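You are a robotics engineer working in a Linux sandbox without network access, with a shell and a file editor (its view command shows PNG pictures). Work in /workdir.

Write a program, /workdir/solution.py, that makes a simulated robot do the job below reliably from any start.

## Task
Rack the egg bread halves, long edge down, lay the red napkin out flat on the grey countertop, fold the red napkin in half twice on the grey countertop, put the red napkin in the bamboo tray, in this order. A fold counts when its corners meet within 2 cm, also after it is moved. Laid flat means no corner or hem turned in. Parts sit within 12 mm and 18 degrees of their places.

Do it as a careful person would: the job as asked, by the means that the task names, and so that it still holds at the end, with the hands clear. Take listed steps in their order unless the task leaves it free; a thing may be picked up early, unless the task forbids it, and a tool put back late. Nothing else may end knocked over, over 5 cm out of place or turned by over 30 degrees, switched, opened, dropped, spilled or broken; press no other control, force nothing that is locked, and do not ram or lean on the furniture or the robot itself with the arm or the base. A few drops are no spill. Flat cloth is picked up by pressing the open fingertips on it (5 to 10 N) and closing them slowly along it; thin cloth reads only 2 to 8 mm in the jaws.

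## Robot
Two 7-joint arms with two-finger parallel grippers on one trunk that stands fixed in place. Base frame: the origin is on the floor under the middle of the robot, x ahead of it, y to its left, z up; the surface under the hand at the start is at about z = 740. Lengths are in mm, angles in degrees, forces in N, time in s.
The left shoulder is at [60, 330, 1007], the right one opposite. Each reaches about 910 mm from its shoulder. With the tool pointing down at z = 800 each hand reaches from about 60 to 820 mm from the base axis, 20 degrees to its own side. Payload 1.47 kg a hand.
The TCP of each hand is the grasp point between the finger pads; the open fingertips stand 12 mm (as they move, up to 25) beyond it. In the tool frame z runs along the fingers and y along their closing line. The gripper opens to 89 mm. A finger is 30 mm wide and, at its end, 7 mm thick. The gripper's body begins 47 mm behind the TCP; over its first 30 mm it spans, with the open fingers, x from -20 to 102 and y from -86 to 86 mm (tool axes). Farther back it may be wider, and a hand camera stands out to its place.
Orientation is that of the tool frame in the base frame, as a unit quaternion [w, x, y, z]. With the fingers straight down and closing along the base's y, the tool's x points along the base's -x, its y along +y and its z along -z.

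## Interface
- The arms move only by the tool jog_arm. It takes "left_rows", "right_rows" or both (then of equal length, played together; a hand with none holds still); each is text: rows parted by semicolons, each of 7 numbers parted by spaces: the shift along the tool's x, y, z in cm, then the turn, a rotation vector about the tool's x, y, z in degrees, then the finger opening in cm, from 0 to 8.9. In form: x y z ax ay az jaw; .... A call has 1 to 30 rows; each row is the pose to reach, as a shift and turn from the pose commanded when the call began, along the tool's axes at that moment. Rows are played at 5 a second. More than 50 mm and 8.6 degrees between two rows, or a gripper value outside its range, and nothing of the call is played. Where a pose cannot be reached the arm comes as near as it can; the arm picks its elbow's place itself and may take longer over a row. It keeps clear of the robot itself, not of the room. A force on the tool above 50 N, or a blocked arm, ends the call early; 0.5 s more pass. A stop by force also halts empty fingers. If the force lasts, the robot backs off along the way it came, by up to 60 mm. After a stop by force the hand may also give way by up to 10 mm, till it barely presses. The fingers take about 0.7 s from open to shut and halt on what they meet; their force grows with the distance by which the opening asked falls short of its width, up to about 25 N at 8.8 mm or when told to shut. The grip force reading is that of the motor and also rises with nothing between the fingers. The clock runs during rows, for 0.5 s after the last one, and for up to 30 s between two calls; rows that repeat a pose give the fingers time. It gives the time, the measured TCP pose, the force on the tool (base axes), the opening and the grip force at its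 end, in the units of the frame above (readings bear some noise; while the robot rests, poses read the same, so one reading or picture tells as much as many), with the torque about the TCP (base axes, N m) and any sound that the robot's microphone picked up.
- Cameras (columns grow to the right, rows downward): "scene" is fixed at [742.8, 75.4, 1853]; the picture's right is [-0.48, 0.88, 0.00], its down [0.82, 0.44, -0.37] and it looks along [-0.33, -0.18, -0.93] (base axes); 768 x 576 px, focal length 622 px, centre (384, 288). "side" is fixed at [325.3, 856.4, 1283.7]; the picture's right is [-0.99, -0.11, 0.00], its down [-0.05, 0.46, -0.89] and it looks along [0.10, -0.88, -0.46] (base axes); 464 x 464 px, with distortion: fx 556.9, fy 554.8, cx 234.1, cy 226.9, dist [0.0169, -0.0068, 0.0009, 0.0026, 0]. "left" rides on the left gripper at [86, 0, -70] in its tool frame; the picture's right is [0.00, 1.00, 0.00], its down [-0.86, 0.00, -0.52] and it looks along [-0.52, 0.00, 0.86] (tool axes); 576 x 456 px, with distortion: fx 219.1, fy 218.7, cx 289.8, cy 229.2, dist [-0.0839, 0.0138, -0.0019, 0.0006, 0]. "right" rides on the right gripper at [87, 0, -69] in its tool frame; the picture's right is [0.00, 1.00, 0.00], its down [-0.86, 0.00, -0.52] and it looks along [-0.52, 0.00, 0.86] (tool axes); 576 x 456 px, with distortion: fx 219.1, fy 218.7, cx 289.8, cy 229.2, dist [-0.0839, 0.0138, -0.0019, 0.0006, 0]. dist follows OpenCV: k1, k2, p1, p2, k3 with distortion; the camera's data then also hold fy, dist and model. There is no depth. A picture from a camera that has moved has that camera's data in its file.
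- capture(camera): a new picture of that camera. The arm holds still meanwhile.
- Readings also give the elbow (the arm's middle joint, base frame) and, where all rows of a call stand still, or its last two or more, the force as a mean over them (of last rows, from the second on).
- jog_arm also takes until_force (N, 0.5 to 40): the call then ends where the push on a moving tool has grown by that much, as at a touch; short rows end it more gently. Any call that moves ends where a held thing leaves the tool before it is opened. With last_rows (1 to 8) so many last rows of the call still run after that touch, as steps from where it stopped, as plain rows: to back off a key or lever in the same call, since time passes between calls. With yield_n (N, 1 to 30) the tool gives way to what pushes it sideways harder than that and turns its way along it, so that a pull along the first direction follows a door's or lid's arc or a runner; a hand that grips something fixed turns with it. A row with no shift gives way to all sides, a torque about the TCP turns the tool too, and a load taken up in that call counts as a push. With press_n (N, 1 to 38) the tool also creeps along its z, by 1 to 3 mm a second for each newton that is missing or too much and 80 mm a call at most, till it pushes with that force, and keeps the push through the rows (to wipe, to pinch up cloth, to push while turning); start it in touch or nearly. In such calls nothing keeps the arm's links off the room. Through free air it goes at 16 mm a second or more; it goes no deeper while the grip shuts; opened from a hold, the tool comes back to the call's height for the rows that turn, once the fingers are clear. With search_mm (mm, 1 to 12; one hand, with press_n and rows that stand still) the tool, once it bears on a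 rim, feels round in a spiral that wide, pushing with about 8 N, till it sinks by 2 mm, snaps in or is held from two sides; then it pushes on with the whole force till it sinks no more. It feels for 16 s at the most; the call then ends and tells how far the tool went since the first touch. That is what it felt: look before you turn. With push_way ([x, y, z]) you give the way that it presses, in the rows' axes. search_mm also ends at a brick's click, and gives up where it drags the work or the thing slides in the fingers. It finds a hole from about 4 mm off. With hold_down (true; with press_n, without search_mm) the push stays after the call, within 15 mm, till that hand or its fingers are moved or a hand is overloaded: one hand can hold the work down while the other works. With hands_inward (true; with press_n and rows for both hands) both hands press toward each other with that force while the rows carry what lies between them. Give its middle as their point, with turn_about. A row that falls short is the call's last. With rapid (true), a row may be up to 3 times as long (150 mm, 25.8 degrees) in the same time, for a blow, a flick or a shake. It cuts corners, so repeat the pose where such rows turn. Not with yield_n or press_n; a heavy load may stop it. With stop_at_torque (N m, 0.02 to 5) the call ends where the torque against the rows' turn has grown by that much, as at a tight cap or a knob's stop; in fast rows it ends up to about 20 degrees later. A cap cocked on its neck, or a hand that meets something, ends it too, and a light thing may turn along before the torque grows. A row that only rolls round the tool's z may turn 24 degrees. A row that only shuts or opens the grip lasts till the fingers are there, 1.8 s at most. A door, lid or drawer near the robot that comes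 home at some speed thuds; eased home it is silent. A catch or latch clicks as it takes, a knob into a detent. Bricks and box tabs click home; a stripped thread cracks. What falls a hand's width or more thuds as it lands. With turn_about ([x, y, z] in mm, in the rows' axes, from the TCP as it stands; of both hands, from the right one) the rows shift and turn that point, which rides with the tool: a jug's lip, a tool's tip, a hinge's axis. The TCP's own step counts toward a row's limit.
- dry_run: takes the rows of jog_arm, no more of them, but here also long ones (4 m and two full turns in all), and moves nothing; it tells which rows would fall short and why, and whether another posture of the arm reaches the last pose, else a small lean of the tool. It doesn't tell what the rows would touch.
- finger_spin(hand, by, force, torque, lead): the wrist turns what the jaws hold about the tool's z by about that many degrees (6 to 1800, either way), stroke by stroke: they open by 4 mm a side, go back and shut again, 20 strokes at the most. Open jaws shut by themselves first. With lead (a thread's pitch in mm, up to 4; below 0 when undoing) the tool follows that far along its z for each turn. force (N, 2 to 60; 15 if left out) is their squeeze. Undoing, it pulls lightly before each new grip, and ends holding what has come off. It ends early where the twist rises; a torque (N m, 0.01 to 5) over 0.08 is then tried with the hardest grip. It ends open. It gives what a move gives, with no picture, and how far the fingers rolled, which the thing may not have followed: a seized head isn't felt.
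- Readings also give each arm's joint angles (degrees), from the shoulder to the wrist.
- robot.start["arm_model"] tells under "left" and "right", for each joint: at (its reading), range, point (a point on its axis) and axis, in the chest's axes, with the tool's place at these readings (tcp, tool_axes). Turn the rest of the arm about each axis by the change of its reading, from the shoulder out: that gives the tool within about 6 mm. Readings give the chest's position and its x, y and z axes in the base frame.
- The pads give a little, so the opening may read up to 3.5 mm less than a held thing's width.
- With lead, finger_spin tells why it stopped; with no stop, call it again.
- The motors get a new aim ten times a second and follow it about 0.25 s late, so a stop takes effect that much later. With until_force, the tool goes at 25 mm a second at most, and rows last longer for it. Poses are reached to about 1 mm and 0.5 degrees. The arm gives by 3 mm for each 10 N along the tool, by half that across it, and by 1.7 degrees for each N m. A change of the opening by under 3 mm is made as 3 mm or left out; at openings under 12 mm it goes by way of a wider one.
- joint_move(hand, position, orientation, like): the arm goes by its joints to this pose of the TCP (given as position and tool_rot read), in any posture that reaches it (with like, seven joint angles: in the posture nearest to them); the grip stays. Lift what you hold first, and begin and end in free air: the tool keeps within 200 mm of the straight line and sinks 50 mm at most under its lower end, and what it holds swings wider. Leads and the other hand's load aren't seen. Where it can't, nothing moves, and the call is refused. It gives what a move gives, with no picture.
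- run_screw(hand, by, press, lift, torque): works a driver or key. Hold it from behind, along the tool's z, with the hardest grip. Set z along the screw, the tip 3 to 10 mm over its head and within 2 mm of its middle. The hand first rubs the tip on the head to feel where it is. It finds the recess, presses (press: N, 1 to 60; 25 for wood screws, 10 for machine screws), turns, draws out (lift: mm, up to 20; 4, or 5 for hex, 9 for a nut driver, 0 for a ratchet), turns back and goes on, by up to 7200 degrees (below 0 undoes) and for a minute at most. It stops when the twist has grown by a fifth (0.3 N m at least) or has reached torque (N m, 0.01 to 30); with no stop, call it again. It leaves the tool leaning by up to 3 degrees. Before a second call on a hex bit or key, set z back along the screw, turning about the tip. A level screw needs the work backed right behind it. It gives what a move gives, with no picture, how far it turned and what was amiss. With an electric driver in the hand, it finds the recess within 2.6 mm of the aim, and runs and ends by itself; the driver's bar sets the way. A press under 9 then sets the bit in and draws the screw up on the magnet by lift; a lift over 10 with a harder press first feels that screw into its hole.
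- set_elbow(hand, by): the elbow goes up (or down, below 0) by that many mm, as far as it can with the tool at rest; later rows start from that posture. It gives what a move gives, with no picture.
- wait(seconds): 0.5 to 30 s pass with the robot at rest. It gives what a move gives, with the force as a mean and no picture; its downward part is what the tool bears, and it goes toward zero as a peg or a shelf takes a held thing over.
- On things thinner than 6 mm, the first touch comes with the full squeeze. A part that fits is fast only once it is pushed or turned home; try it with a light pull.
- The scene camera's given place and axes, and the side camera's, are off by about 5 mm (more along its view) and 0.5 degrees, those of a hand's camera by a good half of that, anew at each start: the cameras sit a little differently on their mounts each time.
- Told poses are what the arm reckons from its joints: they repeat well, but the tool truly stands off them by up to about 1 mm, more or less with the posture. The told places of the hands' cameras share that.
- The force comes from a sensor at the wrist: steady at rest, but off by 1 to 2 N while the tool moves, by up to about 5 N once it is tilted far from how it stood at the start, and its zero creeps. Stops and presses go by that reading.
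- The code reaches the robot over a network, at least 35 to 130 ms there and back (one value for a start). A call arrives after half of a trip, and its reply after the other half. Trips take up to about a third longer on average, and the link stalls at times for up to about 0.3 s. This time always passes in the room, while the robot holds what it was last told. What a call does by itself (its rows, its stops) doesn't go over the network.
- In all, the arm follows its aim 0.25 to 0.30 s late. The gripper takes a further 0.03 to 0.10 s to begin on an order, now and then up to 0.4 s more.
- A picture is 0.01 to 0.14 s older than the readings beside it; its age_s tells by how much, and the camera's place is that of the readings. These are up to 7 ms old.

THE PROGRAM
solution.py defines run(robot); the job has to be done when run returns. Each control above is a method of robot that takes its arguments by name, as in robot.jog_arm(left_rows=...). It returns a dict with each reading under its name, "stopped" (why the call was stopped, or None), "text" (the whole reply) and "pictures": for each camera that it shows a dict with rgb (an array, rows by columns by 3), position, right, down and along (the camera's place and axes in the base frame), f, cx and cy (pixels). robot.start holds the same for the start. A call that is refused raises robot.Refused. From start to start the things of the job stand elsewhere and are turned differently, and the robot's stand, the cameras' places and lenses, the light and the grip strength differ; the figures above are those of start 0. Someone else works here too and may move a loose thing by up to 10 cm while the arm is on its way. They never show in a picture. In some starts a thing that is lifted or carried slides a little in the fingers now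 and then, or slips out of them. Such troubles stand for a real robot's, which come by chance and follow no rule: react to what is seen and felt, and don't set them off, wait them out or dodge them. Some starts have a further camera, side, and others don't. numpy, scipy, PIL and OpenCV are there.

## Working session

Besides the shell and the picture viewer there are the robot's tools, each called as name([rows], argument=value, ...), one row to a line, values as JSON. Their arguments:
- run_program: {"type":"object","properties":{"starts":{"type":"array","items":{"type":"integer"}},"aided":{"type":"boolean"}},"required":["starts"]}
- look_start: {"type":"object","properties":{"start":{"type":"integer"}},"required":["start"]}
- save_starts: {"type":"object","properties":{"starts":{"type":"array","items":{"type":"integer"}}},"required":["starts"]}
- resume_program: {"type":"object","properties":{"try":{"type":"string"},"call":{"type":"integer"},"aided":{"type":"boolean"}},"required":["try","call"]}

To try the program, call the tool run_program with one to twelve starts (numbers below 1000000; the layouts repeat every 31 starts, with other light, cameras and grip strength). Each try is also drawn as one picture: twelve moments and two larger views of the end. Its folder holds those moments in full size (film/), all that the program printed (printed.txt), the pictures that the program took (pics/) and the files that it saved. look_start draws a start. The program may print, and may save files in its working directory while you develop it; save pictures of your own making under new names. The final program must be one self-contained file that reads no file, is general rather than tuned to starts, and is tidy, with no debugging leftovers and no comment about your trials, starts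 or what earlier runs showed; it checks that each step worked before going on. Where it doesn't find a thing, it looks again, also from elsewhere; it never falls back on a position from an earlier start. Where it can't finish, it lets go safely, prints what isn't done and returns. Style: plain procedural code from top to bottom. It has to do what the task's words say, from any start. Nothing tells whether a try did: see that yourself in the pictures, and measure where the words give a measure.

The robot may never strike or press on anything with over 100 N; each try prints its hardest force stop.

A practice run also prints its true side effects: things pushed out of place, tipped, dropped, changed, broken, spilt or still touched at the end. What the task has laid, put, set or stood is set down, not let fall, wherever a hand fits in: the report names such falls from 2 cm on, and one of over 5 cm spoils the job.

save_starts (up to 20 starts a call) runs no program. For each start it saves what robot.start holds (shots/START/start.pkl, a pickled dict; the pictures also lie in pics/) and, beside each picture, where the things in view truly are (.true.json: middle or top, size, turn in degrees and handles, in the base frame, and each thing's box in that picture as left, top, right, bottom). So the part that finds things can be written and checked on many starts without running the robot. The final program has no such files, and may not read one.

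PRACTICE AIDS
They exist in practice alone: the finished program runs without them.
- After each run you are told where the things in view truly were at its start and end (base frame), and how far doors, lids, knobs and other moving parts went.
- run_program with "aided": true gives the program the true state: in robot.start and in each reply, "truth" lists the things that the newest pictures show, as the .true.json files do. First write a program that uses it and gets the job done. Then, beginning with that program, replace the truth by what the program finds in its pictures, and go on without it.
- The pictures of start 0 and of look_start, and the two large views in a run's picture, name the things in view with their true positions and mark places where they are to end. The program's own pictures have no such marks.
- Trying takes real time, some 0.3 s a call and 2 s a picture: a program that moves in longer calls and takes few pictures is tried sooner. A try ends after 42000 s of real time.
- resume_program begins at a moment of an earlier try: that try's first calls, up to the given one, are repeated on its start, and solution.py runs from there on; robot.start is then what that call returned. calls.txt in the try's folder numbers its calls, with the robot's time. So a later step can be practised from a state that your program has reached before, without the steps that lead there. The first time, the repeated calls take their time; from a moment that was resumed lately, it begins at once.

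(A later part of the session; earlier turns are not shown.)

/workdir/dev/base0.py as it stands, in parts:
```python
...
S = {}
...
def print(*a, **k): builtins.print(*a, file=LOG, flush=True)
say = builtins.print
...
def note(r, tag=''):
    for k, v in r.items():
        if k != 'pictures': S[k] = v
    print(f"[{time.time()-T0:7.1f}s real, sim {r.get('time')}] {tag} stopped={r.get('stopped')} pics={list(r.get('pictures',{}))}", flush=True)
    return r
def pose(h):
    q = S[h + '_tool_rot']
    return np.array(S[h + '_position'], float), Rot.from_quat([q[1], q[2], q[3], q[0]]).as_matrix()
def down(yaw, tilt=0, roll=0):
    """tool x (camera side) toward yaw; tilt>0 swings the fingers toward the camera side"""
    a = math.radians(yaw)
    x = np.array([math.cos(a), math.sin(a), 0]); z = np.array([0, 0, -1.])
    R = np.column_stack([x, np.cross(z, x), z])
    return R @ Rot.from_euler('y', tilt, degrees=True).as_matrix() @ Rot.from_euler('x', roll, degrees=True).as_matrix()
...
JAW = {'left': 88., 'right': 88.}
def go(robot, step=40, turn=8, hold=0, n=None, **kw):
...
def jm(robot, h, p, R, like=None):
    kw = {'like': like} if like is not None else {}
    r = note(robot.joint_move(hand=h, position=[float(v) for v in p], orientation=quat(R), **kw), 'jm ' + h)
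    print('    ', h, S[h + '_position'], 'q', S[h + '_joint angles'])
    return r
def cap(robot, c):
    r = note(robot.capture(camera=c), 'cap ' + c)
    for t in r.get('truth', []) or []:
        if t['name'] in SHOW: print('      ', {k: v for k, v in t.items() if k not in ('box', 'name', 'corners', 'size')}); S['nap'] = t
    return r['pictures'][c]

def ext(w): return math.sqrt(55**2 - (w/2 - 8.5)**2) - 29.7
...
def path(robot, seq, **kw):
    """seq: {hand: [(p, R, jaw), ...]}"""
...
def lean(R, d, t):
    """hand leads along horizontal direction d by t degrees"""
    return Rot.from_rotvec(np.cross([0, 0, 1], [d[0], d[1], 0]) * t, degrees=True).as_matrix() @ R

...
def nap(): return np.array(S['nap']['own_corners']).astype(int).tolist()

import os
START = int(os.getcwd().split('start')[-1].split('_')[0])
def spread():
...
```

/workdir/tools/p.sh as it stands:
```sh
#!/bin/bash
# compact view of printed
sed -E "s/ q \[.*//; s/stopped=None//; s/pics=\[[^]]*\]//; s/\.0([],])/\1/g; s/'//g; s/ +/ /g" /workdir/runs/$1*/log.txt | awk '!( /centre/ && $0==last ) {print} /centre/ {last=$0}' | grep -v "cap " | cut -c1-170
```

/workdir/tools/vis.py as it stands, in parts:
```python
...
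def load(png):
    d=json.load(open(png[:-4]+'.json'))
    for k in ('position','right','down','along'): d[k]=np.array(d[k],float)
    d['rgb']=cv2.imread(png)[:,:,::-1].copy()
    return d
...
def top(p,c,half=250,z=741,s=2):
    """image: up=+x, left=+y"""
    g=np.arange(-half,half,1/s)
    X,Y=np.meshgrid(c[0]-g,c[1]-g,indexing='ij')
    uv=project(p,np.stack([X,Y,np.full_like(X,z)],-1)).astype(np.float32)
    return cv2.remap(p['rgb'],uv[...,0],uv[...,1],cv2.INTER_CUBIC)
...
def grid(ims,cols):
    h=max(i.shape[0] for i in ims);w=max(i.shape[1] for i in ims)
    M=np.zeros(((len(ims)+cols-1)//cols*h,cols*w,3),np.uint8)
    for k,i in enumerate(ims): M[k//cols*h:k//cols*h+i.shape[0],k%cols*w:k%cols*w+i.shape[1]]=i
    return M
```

View /workdir/view/a.png

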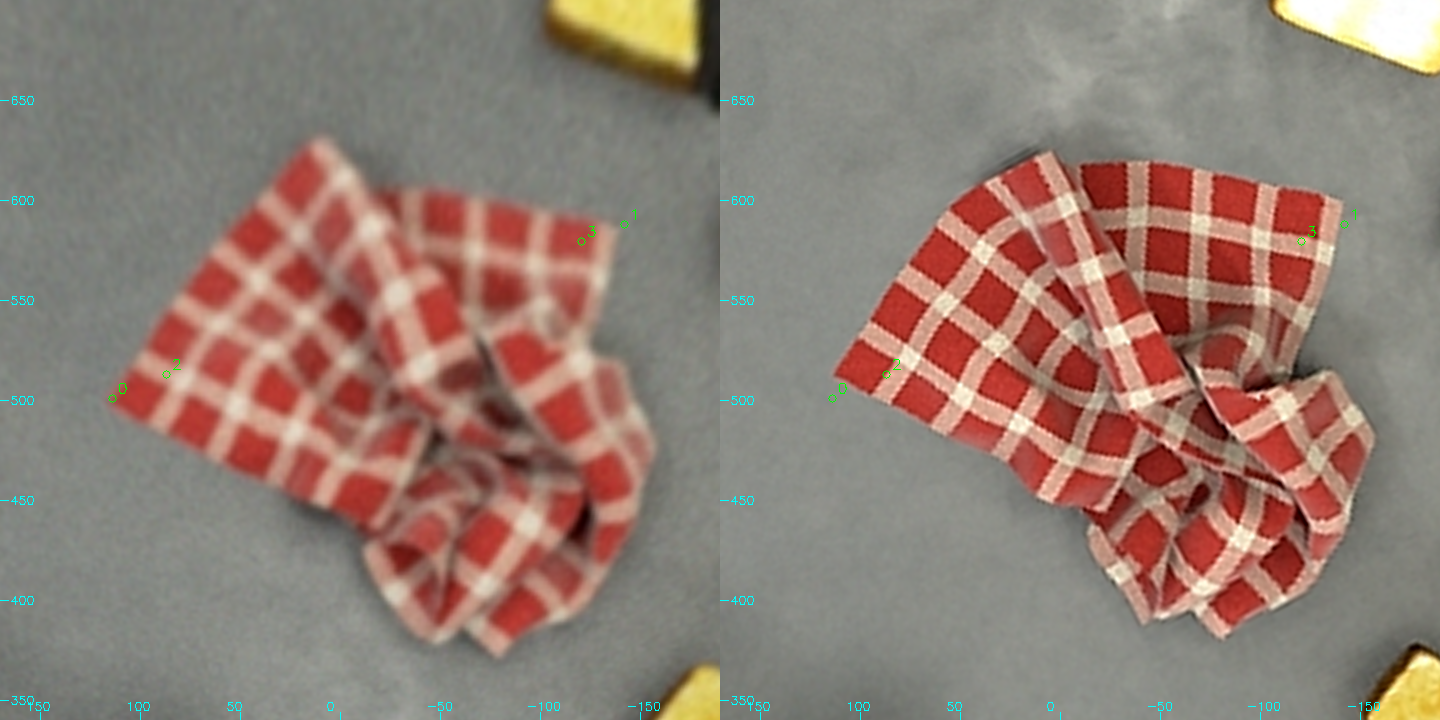

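```bash
cd /workdir; for s in 124 279 31; do tools/p.sh 014_start$s | grep -v centre | grep -B3 -A2 -E "path \[.*\] (8|13|23)" | cut -c1-110; echo; done | head -70
```

```text
[ 59.7s real, sim 15.3] jog [left, right] 1 
 left [514.5, 85.1, 765.5] err [ 1.2 -1.1 -3.6] F [-1.3, 0.5, 8] jaw 40.0 1.0
 right [580.9, -119.7, 764.9] err [ 1.6 1.7 -3.2] F [-0.9, 0.1, 6.2] jaw 40.3 1.1
[ 99.3s real, sim 17.9] path [left, right] 8 
 left [514.2, 84.7, 767.1] err [-0.5 -0.6 1.6] F [-0.1, 0.3, 6.3] jaw 2.0 21.1
 right [581.1, -120.1, 766.3] err [-0.1 -0.3 1.4] F [-1, -0.1, 7.5] jaw 2.0 27.5
--
[ 341.3s real, sim 38.9] jog [left, right] 1 
 left [541.8, 248.3, 765.9] err [ 1.4 -0.1 -2.5] F [-1.5, 0, 8.7] jaw 39.7 1.3
 right [528.9, -40.2, 765.7] err [ 0.4 0.6 -2.6] F [-1, -1.1, 8.1] jaw 39.7 0.9
[ 386.5s real, sim 41.9] path [left, right] 8 
 left [541.9, 248.4, 766.3] err [ 0.1 -0.2 0.4] F [-0.5, -0.3, 6.4] jaw 2.0 27.4
 right [529.2, -39.9, 766.5] err [0.3 0.6 0.8] F [0.9, 0.6, 5.4] jaw 2.0 27.5
--
 right [467.9, 98.2, 757.8] err [-0.9 0.5 -0.1] F [-0.2, -0.2, -0.1] jaw 83.5 0.1
[ 628.0s real, sim 62.1] jog [right] 1 
 right [469, 99.1, 755.6] err [ 1.1 0.9 -2.2] F [-2.1, -1.4, 9] jaw 84.7 4.0
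[ 861.1s real, sim 72] path [right] 13 
 right [470.4, 99.5, 766.7] err [ 1.4 0.4 11.1] F [0.1, -0.8, 8.2] jaw 6.1 3.9
[ 884.5s real, sim 73.7] jog [right] 5 

[ 55.6s real, sim 13.6] jog [left, right] 1 
 left [514.2, 85.5, 765.3] err [ 1.4 -0.8 -3. ] F [-1, 0.5, 6.9] jaw 40.0 0.7
 right [579.8, -120, 764.8] err [ 0.6 1.4 -3.2] F [-0.7, 0, 6.3] jaw 40.0 1.1
[ 94.8s real, sim 16.2] path [left, right] 8 
 left [514.2, 84.7, 767.5] err [-0.2 -1. 2.2] F [-0.6, -0.3, 7.9] jaw 3.6 19.8
 right [580.4, -120.2, 765.8] err [ 0.3 -0.1 1. ] F [-1.1, 0.3, 7.3] jaw 2.0 25.7
--
[ 349.7s real, sim 36.4] jog [left, right] 1 
 left [542.1, 249.4, 765.3] err [ 0.9 0. -3.6] F [-1.5, 0.3, 8.6] jaw 39.6 1.6
 right [530.7, -39, 765.6] err [ 1.2 0.5 -3.1] F [-1.5, -1, 8.2] jaw 39.2 1.2
[ 401.5s real, sim 39.6] path [left, right] 8 
 left [542.6, 249.7, 765.8] err [0.5 0. 0.5] F [0.3, -1, 6.1] jaw 2.0 18.7
 right [531.5, -38.4, 765.8] err [0.8 0.9 0.2] F [-0.6, 0, 7.5] jaw 2.0 25.3
--
 right [469.1, 98.8, 760.9] err [0.6 0.3 0.8] F [0.5, 0, 0] jaw 78.0 0.1
[ 621.8s real, sim 58] jog [right] 1 
 right [469.3, 99.5, 757.4] err [ 0.2 0.7 -3.5] F [-1.4, -1, 7.9] jaw 78.8 2.0
[ 904.0s real, sim 70.7] path [right] 23 
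 right [470, 101, 766.2] err [0.7 1.5 8.8] F [0.4, 0.3, 7.8] jaw 2.8 9.8
[ 928.1s real, sim 72.4] jog [right] 5 

[ 55.8s real, sim 14.9] jog [left, right] 1 
 left [514.4, 85.9, 765.5] err [ 1.5 -1. -2. ] F [-1.4, 0.1, 7.1] jaw 40.5 1.2
 right [580.6, -119.8, 764.4] err [ 2.1 1.7 -3.6] F [-1.7, 0.9, 6.2] jaw 40.8 1.0
[ 182.6s real, sim 22.7] path [left, right] 8 
 left [515.1, 85.7, 766.6] err [ 0.5 -0.4 1.1] F [0.2, 0.3, 5.9] jaw 7.5 2.0
 right [581.5, -120.5, 765.5] err [ 0.6 -0.6 1.1] F [0.2, 0.4, 6.4] jaw 2.1 21.6
--
[ 422.2s real, sim 44.4] jog [left, right] 1 
 left [536.3, 15.8, 788] err [ 0.5 -1.6 -8.5] F [0.1, 9.6, 2] jaw 39.3 0.0
 right [481, -59.5, 784.1] err [-1.7 -1.6 -7.3] F [0, -9.2, -0.9] jaw 39.3 0.0
[ 696.0s real, sim 57.4] path [left, right] 8 
 left [539.3, 15.5, 766.7] err [ 3. -0.6 -21.3] F [3, 8.8, 6.5] jaw 7.5 19.9
 right [482, -57.9, 767.1] err [ 1. 1.9 -17. ] F [-3.2, -9, 6.3] jaw 6.9 3.5
--
[ 61.2s real, sim 14.6] jog [left, right] 1 
 left [514.3, 85.6, 765.6] err [ 1.6 -0.9 -2.4] F [-1.7, 0.9, 7.6] jaw 40.4 1.1
 right [580, -119.2, 765.2] err [ 1. 1. -3.7] F [-0.8, 0.3, 6.3] jaw 40.4 1.2
[ 178.6s real, sim 22.4] path [left, right] 8 
 left [514.7, 85.9, 766.7] err [0.2 0.1 1.1] F [0.1, -0.3, 5.8] jaw 6.8 5.2
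 right [580.4, -119.2, 766.3] err [0.1 0.1 1.1] F [-0.4, -0.1, 6.9] jaw 2.0 27.6
--
[ 418.6s real, sim 43.1] jog [left, right] 1 
 left [529.6, 5.4, 787.2] err [ 1.2 -1.3 -8.2] F [-0.1, 8, 1.3] jaw 38.7 0.1
 right [479.3, -70.1, 782] err [-2.4 -0.5 -7.8] F [-0.1, -8.1, -1.1] jaw 38.7 0.0
[ 530.1s real, sim 50.5] path [left, right] 8 
 left [532.2, 5.6, 766] err [ 2.6 -0.1 -21.2] F [1.7, 8.8, 6.8] jaw 0.0 17.7
 right [479.3, -69.4, 766.8] err [ 0. 1. -15.2] F [-1.8, -7.6, 5.9] jaw 1.6 28.0
```

```bash
cd /workdir; python3 - <<'E'
s=open('dev/base0.py').read()
s=s[:s.index('import os\nSTART')]
s+='''
import os, traceback
START = int(os.getcwd().split('start')[-1].split('_')[0])
def spread():
    C = np.array(S['nap']['own_corners'], float)
    return round(max(np.linalg.norm(a - b) for a in C for b in C))
def raw(robot, hs, rws, **kw):
    r = note(robot.jog_arm(**{h + '_rows': '; '.join(' '.join(f'{v:.3f}' for v in r) for r in rws) for h in hs}, **kw), 'raw')
    for h in hs:
        JAW[h] = rws[-1][6] * 10
        print('    ', h, S[h + '_position'], 'F', S[h + '_force'], 'jaw', S[h + '_opening'], S[h + '_grasp_force'])
    return r
def grab(robot, spots, w, f=7, z=740, dw=5, app=25):
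    hs = list(spots)
    go(robot, **{h: ([*p, z + ext(w) + app], down(a), w) for h, (p, a) in spots.items()}, step=48)
    go(robot, **{h: ([*p, z + ext(w) + 4], down(a), w) for h, (p, a) in spots.items()}, step=30)
    raw(robot, hs, [[0, 0, 0, 0, 0, 0, w / 10]] * 3, press_n=f)
    ws = np.linspace(w, 0, int(w / dw) + 1)[1:]
    raw(robot, hs, [[0, 0, -(ext(v) - ext(w)) / 10, 0, 0, 1.0 * (k % 2), v / 10] for k, v in enumerate(ws)], press_n=f)
    a = [(S[h + '_opening'], S[h + '_grasp_force']) for h in hs]
    raw(robot, hs, [[0, 0, 0, 0, 0, 0, 0]] * 3)
    return [(*b, S[h + '_opening'], S[h + '_grasp_force']) for b, h in zip(a, hs)]
def curve(pts, step=22):
    pts = np.array(pts, float); out = []
    for a, b in zip(pts, pts[1:]):
        n = max(1, math.ceil(np.linalg.norm((b - a)[:3]) / step)); out += [a + (b - a) * k / n for k in range(1, n + 1)]
    return out
def prep0(robot):
    note(robot.start, 'start')
    jm(robot, 'right', [560, -200, 900], down(0), like=[0, 0, 0, 90, 0, 90, 0])
    jm(robot, 'left', [480, 120, 900], down(40), like=[40, 0, 0, 90, 0, 90, 0])
    A = np.array([501, 114]) + 30 * np.array([.79, -.61]) + 14 * np.array([-.61, -.79])
    B = np.array([588, -142]) + 30 * np.array([.21, .98]) + 14 * np.array([-.97, .26])
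    say('corner', grab(robot, {'left': (A, 52), 'right': (B, -13)}, 44, app=50))
    go(robot, left=([500, 200, 1080], down(0)), right=([500, -28, 1080], down(0)), step=35)
    yl, yr = 228, -28
    go(robot, left=([270, yl, 1070], down(0)), right=([270, yr, 1070], down(0)), step=30, hold=2)
    xs = np.linspace(270, 650, 17)[1:]; zs = np.linspace(1070, 775, 17)[1:]
    path(robot, {'left': [([x, yl, z], down(0), 0) for x, z in zip(xs, zs)], 'right': [([x, yr, z], down(0), 0) for x, z in zip(xs, zs)]})
    go(robot, left=([680, yl, 768], down(0)), right=([680, yr, 768], down(0)), step=15)
    raw(robot, ['left', 'right'], [[0, 0, 0, 0, 0, 0, 0]] * 2, press_n=3)
    L, R = pose('left')[0], pose('right')[0]
    go(robot, left=(L + [0, 22, 0], down(0), 46), right=(R - [0, 22, 0], down(0), 46), n=6, press_n=3)
    go(robot, left=([680, yl + 18, 850], down(0)), right=([680, yr - 18, 850], down(0)))
    go(robot, left=([538, 247, 850], down(89), 40), right=([531, -47, 850], down(-91), 40))
    cap(robot, 'side'); C = np.array(S['nap']['own_corners'], float)[:, :2]
    say('flat', S['nap']['lies_open'], nap())
    if S['nap']['lies_open'] < 0.9: raise ValueError('not flat')
    L = C[np.argsort(-C[:, 1])]; A = L[:2].mean(0) - [0, 15]; B = L[2:].mean(0) + [0, 15]
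    grab(robot, {'left': (A, 90), 'right': (B, -90)}, 40)
    yl, yr = A[1], B[1]
    go(robot, left=([660, yl, 950], down(90)), right=([660, yr, 950], down(-90)), step=25, hold=2)
    xs = np.linspace(660, 440, 13)[1:]; zs = np.linspace(950, 772, 13)[1:]; ts = np.linspace(0, 25, 13)[1:]
    d = [-1, 0]
    path(robot, {'left': [([x, yl, z], lean(down(90), d, t), 0) for x, z, t in zip(xs, zs, ts)], 'right': [([x, yr, z], lean(down(-90), d, t), 0) for x, z, t in zip(xs, zs, ts)]})
    go(robot, left=([390, yl, 769], None), right=([390, yr, 769], None), step=15)
    go(robot, left=([390, yl, 773], None, 18), right=([390, yr, 773], None, 18), hold=2)
    go(robot, left=([360, yl, 820], None), right=([360, yr, 820], None), step=20)
    go(robot, left=([400, 520, 950], down(0)), right=([460, 100, 900], down(0), 50))
    cap(robot, 'right')
def follow(robot, h, pts, end, d, yaw, **kw):
    """pts: (distance along d from end, z, lean)"""
    d = np.array(d, float); end = np.array(end, float)
    P = curve([(s, 0, z, t) for s, z, t in pts])
    path(robot, {h: [([*(end + d * s), z], lean(down(yaw), d, t), 0) for s, _, z, t in P]}, **kw)
def run(robot):
    try: main(robot)
    except Exception as e: say('EXC', repr(e)[:80], [f.lineno for f in traceback.extract_tb(e.__traceback__)])
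'''
open('dev/base0.py','w').write(s)
E
cat > dev/e8.py <<'E'
V2 = [(82, 84), (105, 84), (125, 84), (105, 70)]
def main(robot):
    prep0(robot)
    k = START // 31 % 12; off, w = V2[k % 4]; T = k // 4
    C = np.array(S['nap']['own_corners'], float); x0 = C[:, 0].mean() - 164; y0 = C[:, 1].mean()
    P = np.array([x0 + off, y0]); s1 = nap()
    a = grab(robot, {'right': (P, 0)}, w, 8)
    cap(robot, 'right')
    d = np.array([0, -1.]); end = np.array([P[0], -60])
    go(robot, right=([*P, 870], None), step=20)
    go(robot, right=([*(end - 300 * d), 935], down(0)), step=25, hold=2)
    cap(robot, 'side'); zs = [c[2] for c in nap()]
    follow(robot, 'right', [(-300, 935, 0), (-250, 895, 0), (-150, 875, 0), (-30, 785, 25), (0, 778, 25)], end, d, 0)
    cap(robot, 'side')
    go(robot, right=(None, None, 26), hold=2)
    go(robot, right=([*(end + 45 * d), 815], None), step=15)
    go(robot, right=([P[0] + 40, 0, 900], down(0), 70))
    cap(robot, 'side'); cap(robot, 'right')
    say('FOLD2', (off, w), a, zs, 'spread', spread(), nap())
    if spread() > 40: return
    C = np.array(S['nap']['own_corners'], float); c = C[:, :2].mean(0); ctr = c - 82
    tray = np.array([336, -463.]); d = np.array([-1., 0])
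    if T == 0:
        a = grab(robot, {'right': (ctr + [0, -82 + 22], 0)}, 70, 8); yaw = 90; e = 50
    elif T == 1:
        a = grab(robot, {'right': (ctr + [0, -82 + 42], 0)}, 76, 8); yaw = 90; e = 30
    else:
        a = grab(robot, {'right': (ctr + [8, 82 - 20], 90)}, 80, 8); yaw = 0; e = 62
    cap(robot, 'right')
    p = pose('right')[0]
    go(robot, right=(p + [0, 30 if T < 2 else -30, 90], None), step=20)
    go(robot, right=(p + [0, 50 if T < 2 else -50, 200], None), step=20)
    cap(robot, 'side'); zs = [c[2] for c in nap()]
    if T < 2: yaw = -90
    else: yaw = 180; go(robot, right=(None, down(135)), turn=6)
    end = tray + d * e
    go(robot, right=([tray[0] + 150, -330, 965], down(yaw)), step=30, turn=6) if T == 2 else go(robot, right=([tray[0] + 150, -330, 965], down(90)), step=30, turn=6)
    if T < 2: d = -d; end = tray + d * e; yaw = 90; go(robot, right=([tray[0] - 100, -330, 965], None), step=30)
    go(robot, right=([*(tray - d * 150), 965], None), step=25, hold=2)
    s0 = -150 - e
    follow(robot, 'right', [(s0, 965, 0), (s0 + 10, 915, 0), (s0 + 90, 890, 0), (-15, 800, 15), (0, 785, 15)], end, d, yaw)
    cap(robot, 'scene')
    go(robot, right=(None, None, 26 if T < 2 else 80), hold=2, n=1 if T < 2 else 5)
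    go(robot, right=([*(end + (35 if T < 2 else 0) * d), 815], None), step=15)
    go(robot, right=([tray[0] + 20, tray[1] + 20, 900], down(yaw), 80))
    cap(robot, 'right')
    say('TRAY', T, a, zs, 'spread', spread(), S['nap']['centre'], nap())
E
cat dev/base0.py dev/e8.py > solution.py; python3 -m py_compile solution.py
```

```text
(no output)
```

```bash
cd /workdir; python3 - <<'E'
s=open('dev/e8.py').read()
a=s.index("    if T < 2: yaw = -90"); b=s.index("    go(robot, right=([*(tray - d * 150), 965]")
s=s[:a]+"""    d = np.array([1., 0]); end = tray + d * e
    go(robot, right=([300, -280, 965], down(yaw)), step=30, turn=6)
"""+s[b:]
open('dev/e8.py','w').write(s)
E
cat dev/base0.py dev/e8.py > solution.py; python3 -m py_compile solution.py
```

```text
(no output)
```

run_program(starts=[0,31,62,93,124,155,186,217,248,279,310,341], aided=true)

```text
start 0: the program ran to its end; ended at 36 s after 16 calls; force stops 0; side effects: none; picture: runs/015_start0/film.png
truly, at the start (base frame, mm): toast rack middle [685.0, -398.0, 761.0], turned -78.0 degrees; egg bread half middle [324.0, -199.0, 748.0], turned 51.0 degrees; egg bread half middle [438.0, -300.0, 748.0], turned 13.0 degrees; egg bread half middle [690.0, -153.0, 748.0], turned -110.0 degrees; egg bread half middle [582.0, -242.0, 748.0], turned -88.0 degrees; red napkin middle [486.0, -54.0, 755.0], its own corners [[443.0, -83.0, 741.0], [381.0, -41.0, 755.0], [501.0, 114.0, 741.0], [588.0, -142.0, 741.0]], 37% lying open; grey countertop top [548.0, 153.0, 740.0], turned 90.0 degrees; napkin tray top [336.0, -463.0, 745.0], turned -91.0 degrees; bamboo tray middle [336.0, -463.0, 755.0], turned -91.0 degrees
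truly, at the end (base frame, mm): toast rack middle [685.0, -398.0, 761.0], turned -78.0 degrees; egg bread half middle [324.0, -199.0, 748.0], turned 51.0 degrees; egg bread half middle [438.0, -300.0, 748.0], turned 13.0 degrees; egg bread half middle [690.0, -153.0, 748.0], turned -110.0 degrees; egg bread half middle [582.0, -242.0, 748.0], turned -88.0 degrees; red napkin middle [547.0, 103.0, 743.0], its own corners [[471.0, -15.0, 745.0], [374.0, 249.0, 741.0], [702.0, 260.0, 741.0], [705.0, -50.0, 741.0]], 83% lying open; grey countertop top [548.0, 153.0, 740.0], turned 90.0 degrees; napkin tray top [336.0, -463.0, 745.0], turned -91.0 degrees
corner [(2.0, 19.8, 2.0, 19.9), (2.0, 20.1, 2.0, 20.4)]
flat 0.83 [[471, -15, 745], [374, 249, 741], [702, 260, 741], [705, -50, 741]]
EXC ValueError('not flat') [160, 164, 141]

start 31: the program ran to its end; ended at 36 s after 16 calls; force stops 0; side effects: none; picture: runs/015_start31/film.png
truly, at the start (base frame, mm): toast rack middle [685.0, -398.0, 761.0], turned -78.0 degrees; egg bread half middle [324.0, -199.0, 748.0], turned 51.0 degrees; egg bread half middle [438.0, -300.0, 748.0], turned 13.0 degrees; egg bread half middle [690.0, -153.0, 748.0], turned -110.0 degrees; egg bread half middle [582.0, -242.0, 748.0], turned -88.0 degrees; red napkin middle [486.0, -54.0, 755.0], its own corners [[443.0, -83.0, 741.0], [381.0, -41.0, 755.0], [501.0, 114.0, 741.0], [588.0, -142.0, 741.0]], 37% lying open; grey countertop top [548.0, 153.0, 740.0], turned 90.0 degrees; napkin tray top [336.0, -463.0, 745.0], turned -91.0 degrees; bamboo tray middle [336.0, -463.0, 755.0], turned -91.0 degrees
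truly, at the end (base frame, mm): toast rack middle [685.0, -398.0, 761.0], turned -78.0 degrees; egg bread half middle [324.0, -199.0, 748.0], turned 51.0 degrees; egg bread half middle [438.0, -300.0, 748.0], turned 13.0 degrees; egg bread half middle [690.0, -153.0, 748.0], turned -110.0 degrees; egg bread half middle [582.0, -242.0, 748.0], turned -88.0 degrees; red napkin middle [545.0, 89.0, 743.0], its own corners [[403.0, -28.0, 741.0], [393.0, 255.0, 741.0], [702.0, 182.0, 741.0], [690.0, -25.0, 741.0]], 81% lying open; grey countertop top [548.0, 153.0, 740.0], turned 90.0 degrees; napkin tray top [336.0, -463.0, 745.0], turned -91.0 degrees
corner [(5.1, 3.3, 5.1, 3.2), (3.9, 2.1, 3.9, 2.8)]
flat 0.81 [[403, -28, 741], [393, 255, 741], [702, 182, 741], [690, -25, 741]]
EXC ValueError('not flat') [160, 164, 141]

start 62: the program ran to its end; ended at 34 s after 16 calls; force stops 0; side effects: none; picture: runs/015_start62/film.png
truly, at the start (base frame, mm): toast rack middle [685.0, -398.0, 761.0], turned -78.0 degrees; egg bread half middle [324.0, -199.0, 748.0], turned 51.0 degrees; egg bread half middle [438.0, -300.0, 748.0], turned 13.0 degrees; egg bread half middle [690.0, -153.0, 748.0], turned -110.0 degrees; egg bread half middle [582.0, -242.0, 748.0], turned -88.0 degrees; red napkin middle [486.0, -54.0, 755.0], its own corners [[443.0, -83.0, 741.0], [381.0, -41.0, 755.0], [501.0, 114.0, 741.0], [588.0, -142.0, 741.0]], 37% lying open; grey countertop top [548.0, 153.0, 740.0], turned 90.0 degrees; napkin tray top [336.0, -463.0, 745.0], turned -91.0 degrees; bamboo tray middle [336.0, -463.0, 755.0], turned -91.0 degrees
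truly, at the end (base frame, mm): toast rack middle [685.0, -398.0, 761.0], turned -78.0 degrees; egg bread half middle [324.0, -199.0, 748.0], turned 51.0 degrees; egg bread half middle [438.0, -300.0, 748.0], turned 13.0 degrees; egg bread half middle [690.0, -153.0, 748.0], turned -110.0 degrees; egg bread half middle [582.0, -242.0, 748.0], turned -88.0 degrees; red napkin middle [547.0, 82.0, 743.0], its own corners [[401.0, -32.0, 741.0], [387.0, 242.0, 741.0], [718.0, 235.0, 741.0], [682.0, -86.0, 741.0]], 84% lying open; grey countertop top [548.0, 153.0, 740.0], turned 90.0 degrees; napkin tray top [336.0, -463.0, 745.0], turned -91.0 degrees
corner [(5.5, 2.7, 5.5, 3.0), (1.9, 28.3, 1.9, 27.6)]
flat 0.84 [[401, -32, 741], [387, 242, 741], [718, 235, 741], [682, -86, 741]]
EXC ValueError('not flat') [160, 164, 141]

start 93: the program ran to its end; ended at 77 s after 44 calls; force stops 0; side effects: none; picture: runs/015_start93/film.png
truly, at the start (base frame, mm): toast rack middle [686.0, -397.0, 761.0], turned -78.0 degrees; egg bread half middle [324.0, -199.0, 748.0], turned 51.0 degrees; egg bread half middle [438.0, -300.0, 748.0], turned 13.0 degrees; egg bread half middle [690.0, -152.0, 748.0], turned -110.0 degrees; egg bread half middle [582.0, -242.0, 748.0], turned -88.0 degrees; red napkin middle [486.0, -53.0, 755.0], its own corners [[443.0, -82.0, 741.0], [381.0, -41.0, 755.0], [501.0, 114.0, 741.0], [589.0, -141.0, 741.0]], 37% lying open; grey countertop top [548.0, 153.0, 740.0], turned 90.0 degrees; napkin tray top [336.0, -463.0, 745.0], turned -91.0 degrees; bamboo tray middle [336.0, -463.0, 755.0], turned -91.0 degrees
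truly, at the end (base frame, mm): toast rack middle [686.0, -397.0, 761.0], turned -78.0 degrees; egg bread half middle [324.0, -199.0, 748.0], turned 51.0 degrees; egg bread half middle [438.0, -300.0, 748.0], turned 13.0 degrees; egg bread half middle [690.0, -152.0, 748.0], turned -110.0 degrees; egg bread half middle [582.0, -242.0, 748.0], turned -88.0 degrees; red napkin middle [474.0, 3.0, 749.0], its own corners [[576.0, 71.0, 746.0], [557.0, 97.0, 741.0], [553.0, 76.0, 743.0], [472.0, 48.0, 741.0]], 27% lying open; grey countertop top [548.0, 153.0, 740.0], turned 90.0 degrees; napkin tray top [336.0, -463.0, 745.0], turned -91.0 degrees
corner [(3.1, 3.5, 3.1, 3.2), (1.9, 27.7, 1.9, 27.6)]
flat 0.93 [[428, -45, 742], [370, 257, 741], [699, 277, 741], [717, -40, 741]]
FOLD2 (105, 70) [(3.1, 28.3, 3.1, 28.1)] [778, 758, 778, 794] spread 107 [[576, 71, 746], [557, 97, 741], [553, 76, 743], [472, 48, 741]]

start 124: the program ran to its end; ended at 34 s after 16 calls; force stops 0; side effects: none; picture: runs/015_start124/film.png
truly, at the start (base frame, mm): toast rack middle [685.0, -398.0, 761.0], turned -78.0 degrees; egg bread half middle [324.0, -199.0, 748.0], turned 51.0 degrees; egg bread half middle [438.0, -300.0, 748.0], turned 13.0 degrees; egg bread half middle [690.0, -153.0, 748.0], turned -110.0 degrees; egg bread half middle [582.0, -242.0, 748.0], turned -88.0 degrees; red napkin middle [486.0, -54.0, 755.0], its own corners [[443.0, -83.0, 741.0], [381.0, -41.0, 755.0], [501.0, 114.0, 741.0], [588.0, -142.0, 741.0]], 37% lying open; grey countertop top [548.0, 153.0, 740.0], turned 90.0 degrees; napkin tray top [336.0, -463.0, 745.0], turned -91.0 degrees; bamboo tray middle [336.0, -463.0, 755.0], turned -91.0 degrees
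truly, at the end (base frame, mm): toast rack middle [685.0, -398.0, 761.0], turned -78.0 degrees; egg bread half middle [324.0, -199.0, 748.0], turned 51.0 degrees; egg bread half middle [438.0, -300.0, 748.0], turned 13.0 degrees; egg bread half middle [690.0, -154.0, 748.0], turned -110.0 degrees; egg bread half middle [582.0, -242.0, 748.0], turned -88.0 degrees; red napkin middle [548.0, 80.0, 743.0], its own corners [[402.0, -31.0, 741.0], [389.0, 240.0, 741.0], [719.0, 226.0, 741.0], [686.0, -87.0, 742.0]], 84% lying open; grey countertop top [548.0, 153.0, 740.0], turned 90.0 degrees; napkin tray top [336.0, -463.0, 745.0], turned -91.0 degrees
corner [(5.5, 3.7, 5.5, 3.9), (2.0, 27.5, 2.0, 27.3)]
flat 0.84 [[402, -31, 741], [389, 240, 741], [719, 226, 741], [686, -87, 742]]
EXC ValueError('not flat') [160, 164, 141]

start 155: the program ran to its end; ended at 35 s after 16 calls; force stops 0; side effects: none; picture: runs/015_start155/film.png
truly, at the start (base frame, mm): toast rack middle [686.0, -397.0, 761.0], turned -78.0 degrees; egg bread half middle [324.0, -199.0, 748.0], turned 51.0 degrees; egg bread half middle [438.0, -300.0, 748.0], turned 13.0 degrees; egg bread half middle [690.0, -152.0, 748.0], turned -110.0 degrees; egg bread half middle [582.0, -242.0, 748.0], turned -88.0 degrees; red napkin middle [486.0, -53.0, 755.0], its own corners [[443.0, -82.0, 741.0], [381.0, -41.0, 755.0], [501.0, 114.0, 741.0], [589.0, -141.0, 741.0]], 37% lying open; grey countertop top [548.0, 153.0, 740.0], turned 90.0 degrees; napkin tray top [336.0, -463.0, 745.0], turned -91.0 degrees; bamboo tray middle [336.0, -463.0, 755.0], turned -91.0 degrees
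truly, at the end (base frame, mm): toast rack middle [686.0, -397.0, 761.0], turned -78.0 degrees; egg bread half middle [324.0, -199.0, 748.0], turned 51.0 degrees; egg bread half middle [438.0, -300.0, 748.0], turned 13.0 degrees; egg bread half middle [690.0, -152.0, 748.0], turned -110.0 degrees; egg bread half middle [582.0, -242.0, 748.0], turned -88.0 degrees; red napkin middle [548.0, 109.0, 742.0], its own corners [[471.0, -22.0, 742.0], [369.0, 246.0, 741.0], [698.0, 276.0, 741.0], [718.0, -36.0, 741.0]], 86% lying open; grey countertop top [548.0, 153.0, 740.0], turned 90.0 degrees; napkin tray top [336.0, -463.0, 745.0], turned -91.0 degrees
corner [(1.9, 25.1, 1.9, 25.1), (1.9, 26.3, 1.9, 26.6)]
flat 0.86 [[471, -22, 742], [369, 246, 741], [698, 276, 741], [718, -36, 741]]
EXC ValueError('not flat') [160, 164, 141]

start 186: the program ran to its end; ended at 34 s after 16 calls; force stops 0; side effects: none; picture: runs/015_start186/film.png
truly, at the start (base frame, mm): toast rack middle [686.0, -397.0, 761.0], turned -78.0 degrees; egg bread half middle [324.0, -199.0, 748.0], turned 51.0 degrees; egg bread half middle [438.0, -300.0, 748.0], turned 13.0 degrees; egg bread half middle [690.0, -152.0, 748.0], turned -110.0 degrees; egg bread half middle [582.0, -242.0, 748.0], turned -88.0 degrees; red napkin middle [486.0, -53.0, 755.0], its own corners [[443.0, -82.0, 741.0], [381.0, -41.0, 755.0], [501.0, 114.0, 741.0], [589.0, -141.0, 741.0]], 37% lying open; grey countertop top [548.0, 153.0, 740.0], turned 90.0 degrees; napkin tray top [336.0, -463.0, 745.0], turned -91.0 degrees; bamboo tray middle [336.0, -463.0, 755.0], turned -91.0 degrees
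truly, at the end (base frame, mm): toast rack middle [686.0, -397.0, 761.0], turned -78.0 degrees; egg bread half middle [324.0, -199.0, 748.0], turned 51.0 degrees; egg bread half middle [438.0, -300.0, 748.0], turned 13.0 degrees; egg bread half middle [690.0, -152.0, 748.0], turned -110.0 degrees; egg bread half middle [582.0, -242.0, 748.0], turned -88.0 degrees; red napkin middle [554.0, 80.0, 743.0], its own corners [[464.0, -37.0, 742.0], [392.0, 238.0, 741.0], [725.0, 237.0, 741.0], [692.0, -83.0, 741.0]], 85% lying open; grey countertop top [548.0, 153.0, 740.0], turned 90.0 degrees; napkin tray top [336.0, -463.0, 745.0], turned -91.0 degrees
corner [(5.6, 2.7, 5.6, 2.5), (1.9, 17.0, 1.9, 16.7)]
flat 0.85 [[464, -37, 742], [392, 238, 741], [725, 237, 741], [692, -83, 741]]
EXC ValueError('not flat') [160, 164, 141]

start 217: the program ran to its end; ended at 36 s after 16 calls; force stops 0; side effects: none; picture: runs/015_start217/film.png
truly, at the start (base frame, mm): toast rack middle [685.0, -398.0, 761.0], turned -78.0 degrees; egg bread half middle [324.0, -199.0, 748.0], turned 51.0 degrees; egg bread half middle [438.0, -300.0, 748.0], turned 13.0 degrees; egg bread half middle [690.0, -153.0, 748.0], turned -110.0 degrees; egg bread half middle [582.0, -242.0, 748.0], turned -88.0 degrees; red napkin middle [486.0, -54.0, 755.0], its own corners [[443.0, -83.0, 741.0], [381.0, -41.0, 755.0], [501.0, 114.0, 741.0], [588.0, -142.0, 741.0]], 37% lying open; grey countertop top [548.0, 153.0, 740.0], turned 90.0 degrees; napkin tray top [336.0, -463.0, 745.0], turned -91.0 degrees; bamboo tray middle [336.0, -463.0, 755.0], turned -91.0 degrees
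truly, at the end (base frame, mm): toast rack middle [685.0, -398.0, 761.0], turned -78.0 degrees; egg bread half middle [324.0, -199.0, 748.0], turned 51.0 degrees; egg bread half middle [438.0, -300.0, 748.0], turned 13.0 degrees; egg bread half middle [690.0, -153.0, 748.0], turned -110.0 degrees; egg bread half middle [582.0, -242.0, 748.0], turned -88.0 degrees; red napkin middle [548.0, 79.0, 743.0], its own corners [[405.0, -35.0, 741.0], [389.0, 240.0, 741.0], [719.0, 228.0, 741.0], [684.0, -90.0, 741.0]], 85% lying open; grey countertop top [548.0, 153.0, 740.0], turned 90.0 degrees; napkin tray top [336.0, -463.0, 745.0], turned -91.0 degrees
corner [(6.1, 2.5, 6.1, 2.7), (2.1, 27.2, 2.1, 27.1)]
flat 0.85 [[405, -35, 741], [389, 240, 741], [719, 228, 741], [684, -90, 741]]
EXC ValueError('not flat') [160, 164, 141]

start 248: the program ran to its end; ended at 34 s after 16 calls; force stops 0; side effects: none; picture: runs/015_start248/film.png
truly, at the start (base frame, mm): toast rack middle [685.0, -398.0, 761.0], turned -78.0 degrees; egg bread half middle [324.0, -199.0, 748.0], turned 51.0 degrees; egg bread half middle [438.0, -300.0, 748.0], turned 13.0 degrees; egg bread half middle [690.0, -153.0, 748.0], turned -110.0 degrees; egg bread half middle [582.0, -242.0, 748.0], turned -88.0 degrees; red napkin middle [486.0, -54.0, 755.0], its own corners [[443.0, -83.0, 741.0], [381.0, -41.0, 755.0], [501.0, 114.0, 741.0], [588.0, -142.0, 741.0]], 37% lying open; grey countertop top [548.0, 153.0, 740.0], turned 90.0 degrees; napkin tray top [336.0, -463.0, 745.0], turned -91.0 degrees; bamboo tray middle [336.0, -463.0, 755.0], turned -91.0 degrees
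truly, at the end (base frame, mm): toast rack middle [685.0, -398.0, 761.0], turned -78.0 degrees; egg bread half middle [324.0, -199.0, 748.0], turned 51.0 degrees; egg bread half middle [438.0, -300.0, 748.0], turned 13.0 degrees; egg bread half middle [690.0, -153.0, 748.0], turned -110.0 degrees; egg bread half middle [582.0, -242.0, 748.0], turned -88.0 degrees; red napkin middle [550.0, 82.0, 743.0], its own corners [[408.0, -71.0, 752.0], [399.0, 253.0, 741.0], [707.0, 177.0, 741.0], [689.0, -84.0, 741.0]], 85% lying open; grey countertop top [548.0, 153.0, 740.0], turned 90.0 degrees; napkin tray top [336.0, -463.0, 745.0], turned -91.0 degrees
corner [(5.3, 3.9, 5.3, 3.5), (4.5, 2.6, 4.5, 2.3)]
flat 0.85 [[408, -71, 752], [399, 253, 741], [707, 177, 741], [689, -84, 741]]
EXC ValueError('not flat') [160, 164, 141]

start 279: the program ran to its end; ended at 34 s after 16 calls; force stops 0; side effects: none; picture: runs/015_start279/film.png
truly, at the start (base frame, mm): toast rack middle [686.0, -397.0, 761.0], turned -78.0 degrees; egg bread half middle [324.0, -199.0, 748.0], turned 51.0 degrees; egg bread half middle [438.0, -300.0, 748.0], turned 13.0 degrees; egg bread half middle [690.0, -152.0, 748.0], turned -110.0 degrees; egg bread half middle [582.0, -242.0, 748.0], turned -88.0 degrees; red napkin middle [486.0, -53.0, 755.0], its own corners [[443.0, -82.0, 741.0], [381.0, -41.0, 755.0], [501.0, 114.0, 741.0], [589.0, -141.0, 741.0]], 37% lying open; grey countertop top [548.0, 153.0, 740.0], turned 90.0 degrees; napkin tray top [336.0, -463.0, 745.0], turned -91.0 degrees; bamboo tray middle [336.0, -463.0, 755.0], turned -91.0 degrees
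truly, at the end (base frame, mm): toast rack middle [686.0, -397.0, 761.0], turned -78.0 degrees; egg bread half middle [324.0, -199.0, 748.0], turned 51.0 degrees; egg bread half middle [438.0, -300.0, 748.0], turned 13.0 degrees; egg bread half middle [690.0, -152.0, 748.0], turned -110.0 degrees; egg bread half middle [582.0, -242.0, 748.0], turned -88.0 degrees; red napkin middle [548.0, 110.0, 744.0], its own corners [[465.0, 5.0, 741.0], [382.0, 260.0, 741.0], [696.0, 225.0, 741.0], [698.0, -48.0, 741.0]], 82% lying open; grey countertop top [548.0, 153.0, 740.0], turned 90.0 degrees; napkin tray top [336.0, -463.0, 745.0], turned -91.0 degrees
corner [(6.0, 3.0, 6.0, 2.8), (2.0, 27.8, 2.0, 27.4)]
flat 0.82 [[465, 5, 741], [382, 260, 741], [696, 225, 741], [698, -48, 741]]
EXC ValueError('not flat') [160, 164, 141]

start 310: the program ran to its end; ended at 75 s after 44 calls; force stops 0; side effects: none; picture: runs/015_start310/film.png
truly, at the start (base frame, mm): toast rack middle [685.0, -398.0, 761.0], turned -78.0 degrees; egg bread half middle [324.0, -199.0, 748.0], turned 51.0 degrees; egg bread half middle [438.0, -300.0, 748.0], turned 13.0 degrees; egg bread half middle [690.0, -153.0, 748.0], turned -110.0 degrees; egg bread half middle [582.0, -242.0, 748.0], turned -88.0 degrees; red napkin middle [486.0, -54.0, 755.0], its own corners [[443.0, -83.0, 741.0], [381.0, -41.0, 755.0], [501.0, 114.0, 741.0], [588.0, -142.0, 741.0]], 37% lying open; grey countertop top [548.0, 153.0, 740.0], turned 90.0 degrees; napkin tray top [336.0, -463.0, 745.0], turned -91.0 degrees; bamboo tray middle [336.0, -463.0, 755.0], turned -91.0 degrees
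truly, at the end (base frame, mm): toast rack middle [685.0, -398.0, 761.0], turned -78.0 degrees; egg bread half middle [324.0, -199.0, 748.0], turned 51.0 degrees; egg bread half middle [438.0, -300.0, 748.0], turned 13.0 degrees; egg bread half middle [690.0, -153.0, 748.0], turned -110.0 degrees; egg bread half middle [582.0, -242.0, 748.0], turned -88.0 degrees; red napkin middle [484.0, 196.0, 759.0], its own corners [[550.0, 196.0, 741.0], [546.0, 218.0, 743.0], [558.0, 237.0, 741.0], [549.0, 195.0, 741.0]], 18% lying open; grey countertop top [548.0, 153.0, 740.0], turned 90.0 degrees; napkin tray top [336.0, -463.0, 745.0], turned -91.0 degrees
corner [(3.2, 3.3, 3.2, 3.2), (4.4, 3.1, 4.4, 3.3)]
flat 0.96 [[392, -66, 751], [368, 262, 741], [695, 283, 741], [720, -26, 742]]
FOLD2 (125, 84) [(4.0, 3.1, 4.0, 3.0)] [746, 747, 770, 766] spread 43 [[550, 196, 741], [546, 218, 743], [558, 237, 741], [549, 195, 741]]

start 341: the program ran to its end; ended at 33 s after 16 calls; force stops 0; side effects: none; picture: runs/015_start341/film.png
truly, at the start (base frame, mm): toast rack middle [685.0, -398.0, 761.0], turned -78.0 degrees; egg bread half middle [324.0, -199.0, 748.0], turned 51.0 degrees; egg bread half middle [438.0, -300.0, 748.0], turned 13.0 degrees; egg bread half middle [690.0, -153.0, 748.0], turned -110.0 degrees; egg bread half middle [582.0, -242.0, 748.0], turned -88.0 degrees; red napkin middle [486.0, -54.0, 755.0], its own corners [[443.0, -83.0, 741.0], [381.0, -41.0, 755.0], [501.0, 114.0, 741.0], [588.0, -142.0, 741.0]], 37% lying open; grey countertop top [548.0, 153.0, 740.0], turned 90.0 degrees; napkin tray top [336.0, -463.0, 745.0], turned -91.0 degrees; bamboo tray middle [336.0, -463.0, 755.0], turned -91.0 degrees
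truly, at the end (base frame, mm): toast rack middle [685.0, -398.0, 761.0], turned -78.0 degrees; egg bread half middle [324.0, -199.0, 748.0], turned 51.0 degrees; egg bread half middle [438.0, -300.0, 748.0], turned 13.0 degrees; egg bread half middle [690.0, -153.0, 748.0], turned -110.0 degrees; egg bread half middle [582.0, -242.0, 748.0], turned -88.0 degrees; red napkin middle [544.0, 115.0, 743.0], its own corners [[431.0, -62.0, 754.0], [366.0, 255.0, 741.0], [695.0, 283.0, 741.0], [709.0, -27.0, 741.0]], 88% lying open; grey countertop top [548.0, 153.0, 740.0], turned 90.0 degrees; napkin tray top [336.0, -463.0, 745.0], turned -91.0 degrees
corner [(2.1, 26.7, 2.1, 26.9), (2.1, 27.1, 2.1, 26.9)]
flat 0.88 [[431, -62, 754], [366, 255, 741], [695, 283, 741], [709, -27, 741]]
EXC ValueError('not flat') [160, 164, 141]
```

```bash
cd /workdir; for r in 015_start62 015_start310 014_start186 014_start31; do echo == $r; grep -E "^ +(left|right)" runs/$r/log.txt | sed -E 's/^ +(l|r)[a-z]+ \[[^]]*, ([0-9]+)\.[0-9]\].*jaw ([0-9.]+) ([0-9.]+).*/\1\2:\3\/\4/; s/^ .*//' | tr '\n' ' '; echo; done; python3 - <<'E'
import sys; sys.path.insert(0,'/workdir/tools')
from vis import *
ims=[]
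for s in (0,31,62,155,186,248,279,341):
    fs=sorted(glob.glob(f'runs/015_start{s}/film/*'))
    if s==0: print(fs)
    f=[f for f in sorted(glob.glob(f'runs/015_start{s}/pics/*side.png'))][1]
    ims.append(top(load(f),(540,100),210,741,0.75)[:,:,::-1])
cv2.imwrite('view/a.png',grid(ims,4))
E
```

```text
== 015_start62
  l813:43.9/0.2 r813:43.7/0.1 l768:43.9/0.0 r768:43.7/0.0 l764:44.4/1.0 r765:43.9/1.0 l765:5.5/2.7 r766:1.9/28.3 l765:5.5/3.0 r766:1.9/27.6 l1075:1.9/27.7 r1075:1.9/27.6 l1069:1.9/28.0 r1071:1.9/27.3 l776:1.9/27.7 r777:1.9/28.4 l770:1.9/27.7 r768:1.9/28.1 l770:1.9/28.0 r766:1.9/27.5 l765:46.1/0.5 r766:46.1/0.5 l849:45.6/0.1 r848:45.6/0.1 l848:39.6/0.1 r849:39.6/0.0 
== 015_start310
  l814:43.6/0.1 r813:43.9/0.1 l767:43.6/0.0 r769:43.9/0.1 l765:43.9/1.6 r765:44.5/0.9 l766:3.2/3.3 r766:4.4/3.1 l766:3.2/3.2 r766:4.4/3.3 l1075:2.0/28.2 r1076:2.0/28.0 l1069:2.0/28.2 r1070:2.3/28.0 l776:2.0/27.7 r776:2.3/27.5 l768:2.0/28.1 r770:2.3/28.1 l767:2.0/27.2 r770:2.3/27.6 l765:45.6/0.2 r764:46.4/0.6 l850:45.6/0.1 r849:46.4/0.0 l848:39.6/0.0 r850:40.4/0.0 l788:39.6/0.0 r788:40.4/0.3 l768:39.6/0.2 r768:40.4/0.1 l765:40.0/1.2 r765:40.8/0.7 l766:2.3/6.8 r766:2.0/28.0 l766:2.3/7.1 r766:2.0/28.4 l945:2.3/6.8 r944:2.0/28.2 l772:2.3/6.7 r771:2.0/28.1 l768:2.3/6.4 r769:2.0/27.9 l773:18.5/0.1 r772:17.9/0.1 l820:18.5/0.2 r820:17.9/0.0 l950:18.5/0.1 r899:50.4/0.1 r779:84.0/0.1 r758:84.0/0.0 r755:84.4/2.8 r767:4.0/3.1 r767:4.0/3.0 r864:2.9/28.1 r918:2.9/27.7 r919:2.9/27.9 r919:25.6/0.1 r814:25.6/0.1 r900:69.5/0.1 
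== 014_start186
  l849:40.3/0.0 r850:40.0/0.1 l789:40.3/0.0 r789:40.0/0.0 l767:40.3/0.1 r767:40.0/0.1 l765:40.9/0.9 r764:40.3/0.5 l765:1.6/16.8 r765:1.9/21.6 l1076:1.6/16.6 r1075:1.9/21.7 l1069:1.6/17.5 r1069:1.9/22.0 l775:1.6/17.0 r777:1.9/21.6 l767:1.6/16.9 r768:1.9/21.8 l768:45.3/0.2 r767:45.3/0.1 l849:45.3/0.1 r849:45.3/0.2 l849:39.1/0.1 r850:39.1/0.0 l789:39.1/0.0 r788:39.1/0.0 l768:39.1/0.0 r768:39.1/0.0 l765:39.7/1.1 r765:39.7/0.7 l765:1.9/15.0 r765:1.9/14.5 l945:1.9/14.9 r944:1.9/14.6 l772:1.9/15.2 r771:1.9/14.1 l769:1.9/14.9 r769:1.9/14.7 l773:18.0/0.0 r772:18.0/0.0 l820:18.0/0.1 r819:18.0/0.1 l949:18.0/0.0 r900:49.9/0.0 r785:59.5/0.1 r765:59.5/0.2 r762:60.1/1.4 r766:12.7/21.6 r856:12.7/21.6 r950:12.7/21.9 r772:12.7/22.2 r770:12.7/22.1 r774:23.6/0.1 r827:23.6/0.0 r898:49.9/0.0 
== 014_start31
  l850:39.9/0.1 r849:40.5/0.1 l789:39.9/0.0 r790:40.5/0.0 l767:39.9/0.1 r768:40.5/0.0 l765:40.5/1.2 r764:40.8/1.0 l766:7.5/2.0 r765:2.1/21.6 l841:0.0/17.8 r840:2.1/21.2 l1068:0.0/18.5 r1070:2.1/21.4 l776:0.0/18.5 r775:2.1/21.0 l768:0.0/18.1 r767:2.1/21.2 l767:45.3/0.0 r768:45.3/0.0 l848:45.3/0.2 r849:45.3/0.0 l849:39.3/0.0 r850:39.3/0.1 l800:39.3/0.0 r798:39.3/0.0 l796:39.3/0.1 r791:39.3/0.1 l788:39.3/0.0 r784:39.3/0.0 l766:7.5/19.9 r767:6.9/3.5 l774:2.4/8.9 r773:2.4/21.8 
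['runs/015_start0/film/00_0s.png', 'runs/015_start0/film/01_9s.png', 'runs/015_start0/film/02_9s.png', 'runs/015_start0/film/03_16s.png', 'runs/015_start0/film/04_16s.png', 'runs/015_start0/film/05_22s.png', 'runs/015_start0/film/06_22s.png', 'runs/015_start0/film/07_28s.png', 'runs/015_start0/film/08_28s.png', 'runs/015_start0/film/09_36s.png', 'runs/015_start0/film/10_36s.png', 'runs/015_start0/film/11_36s.png']
```

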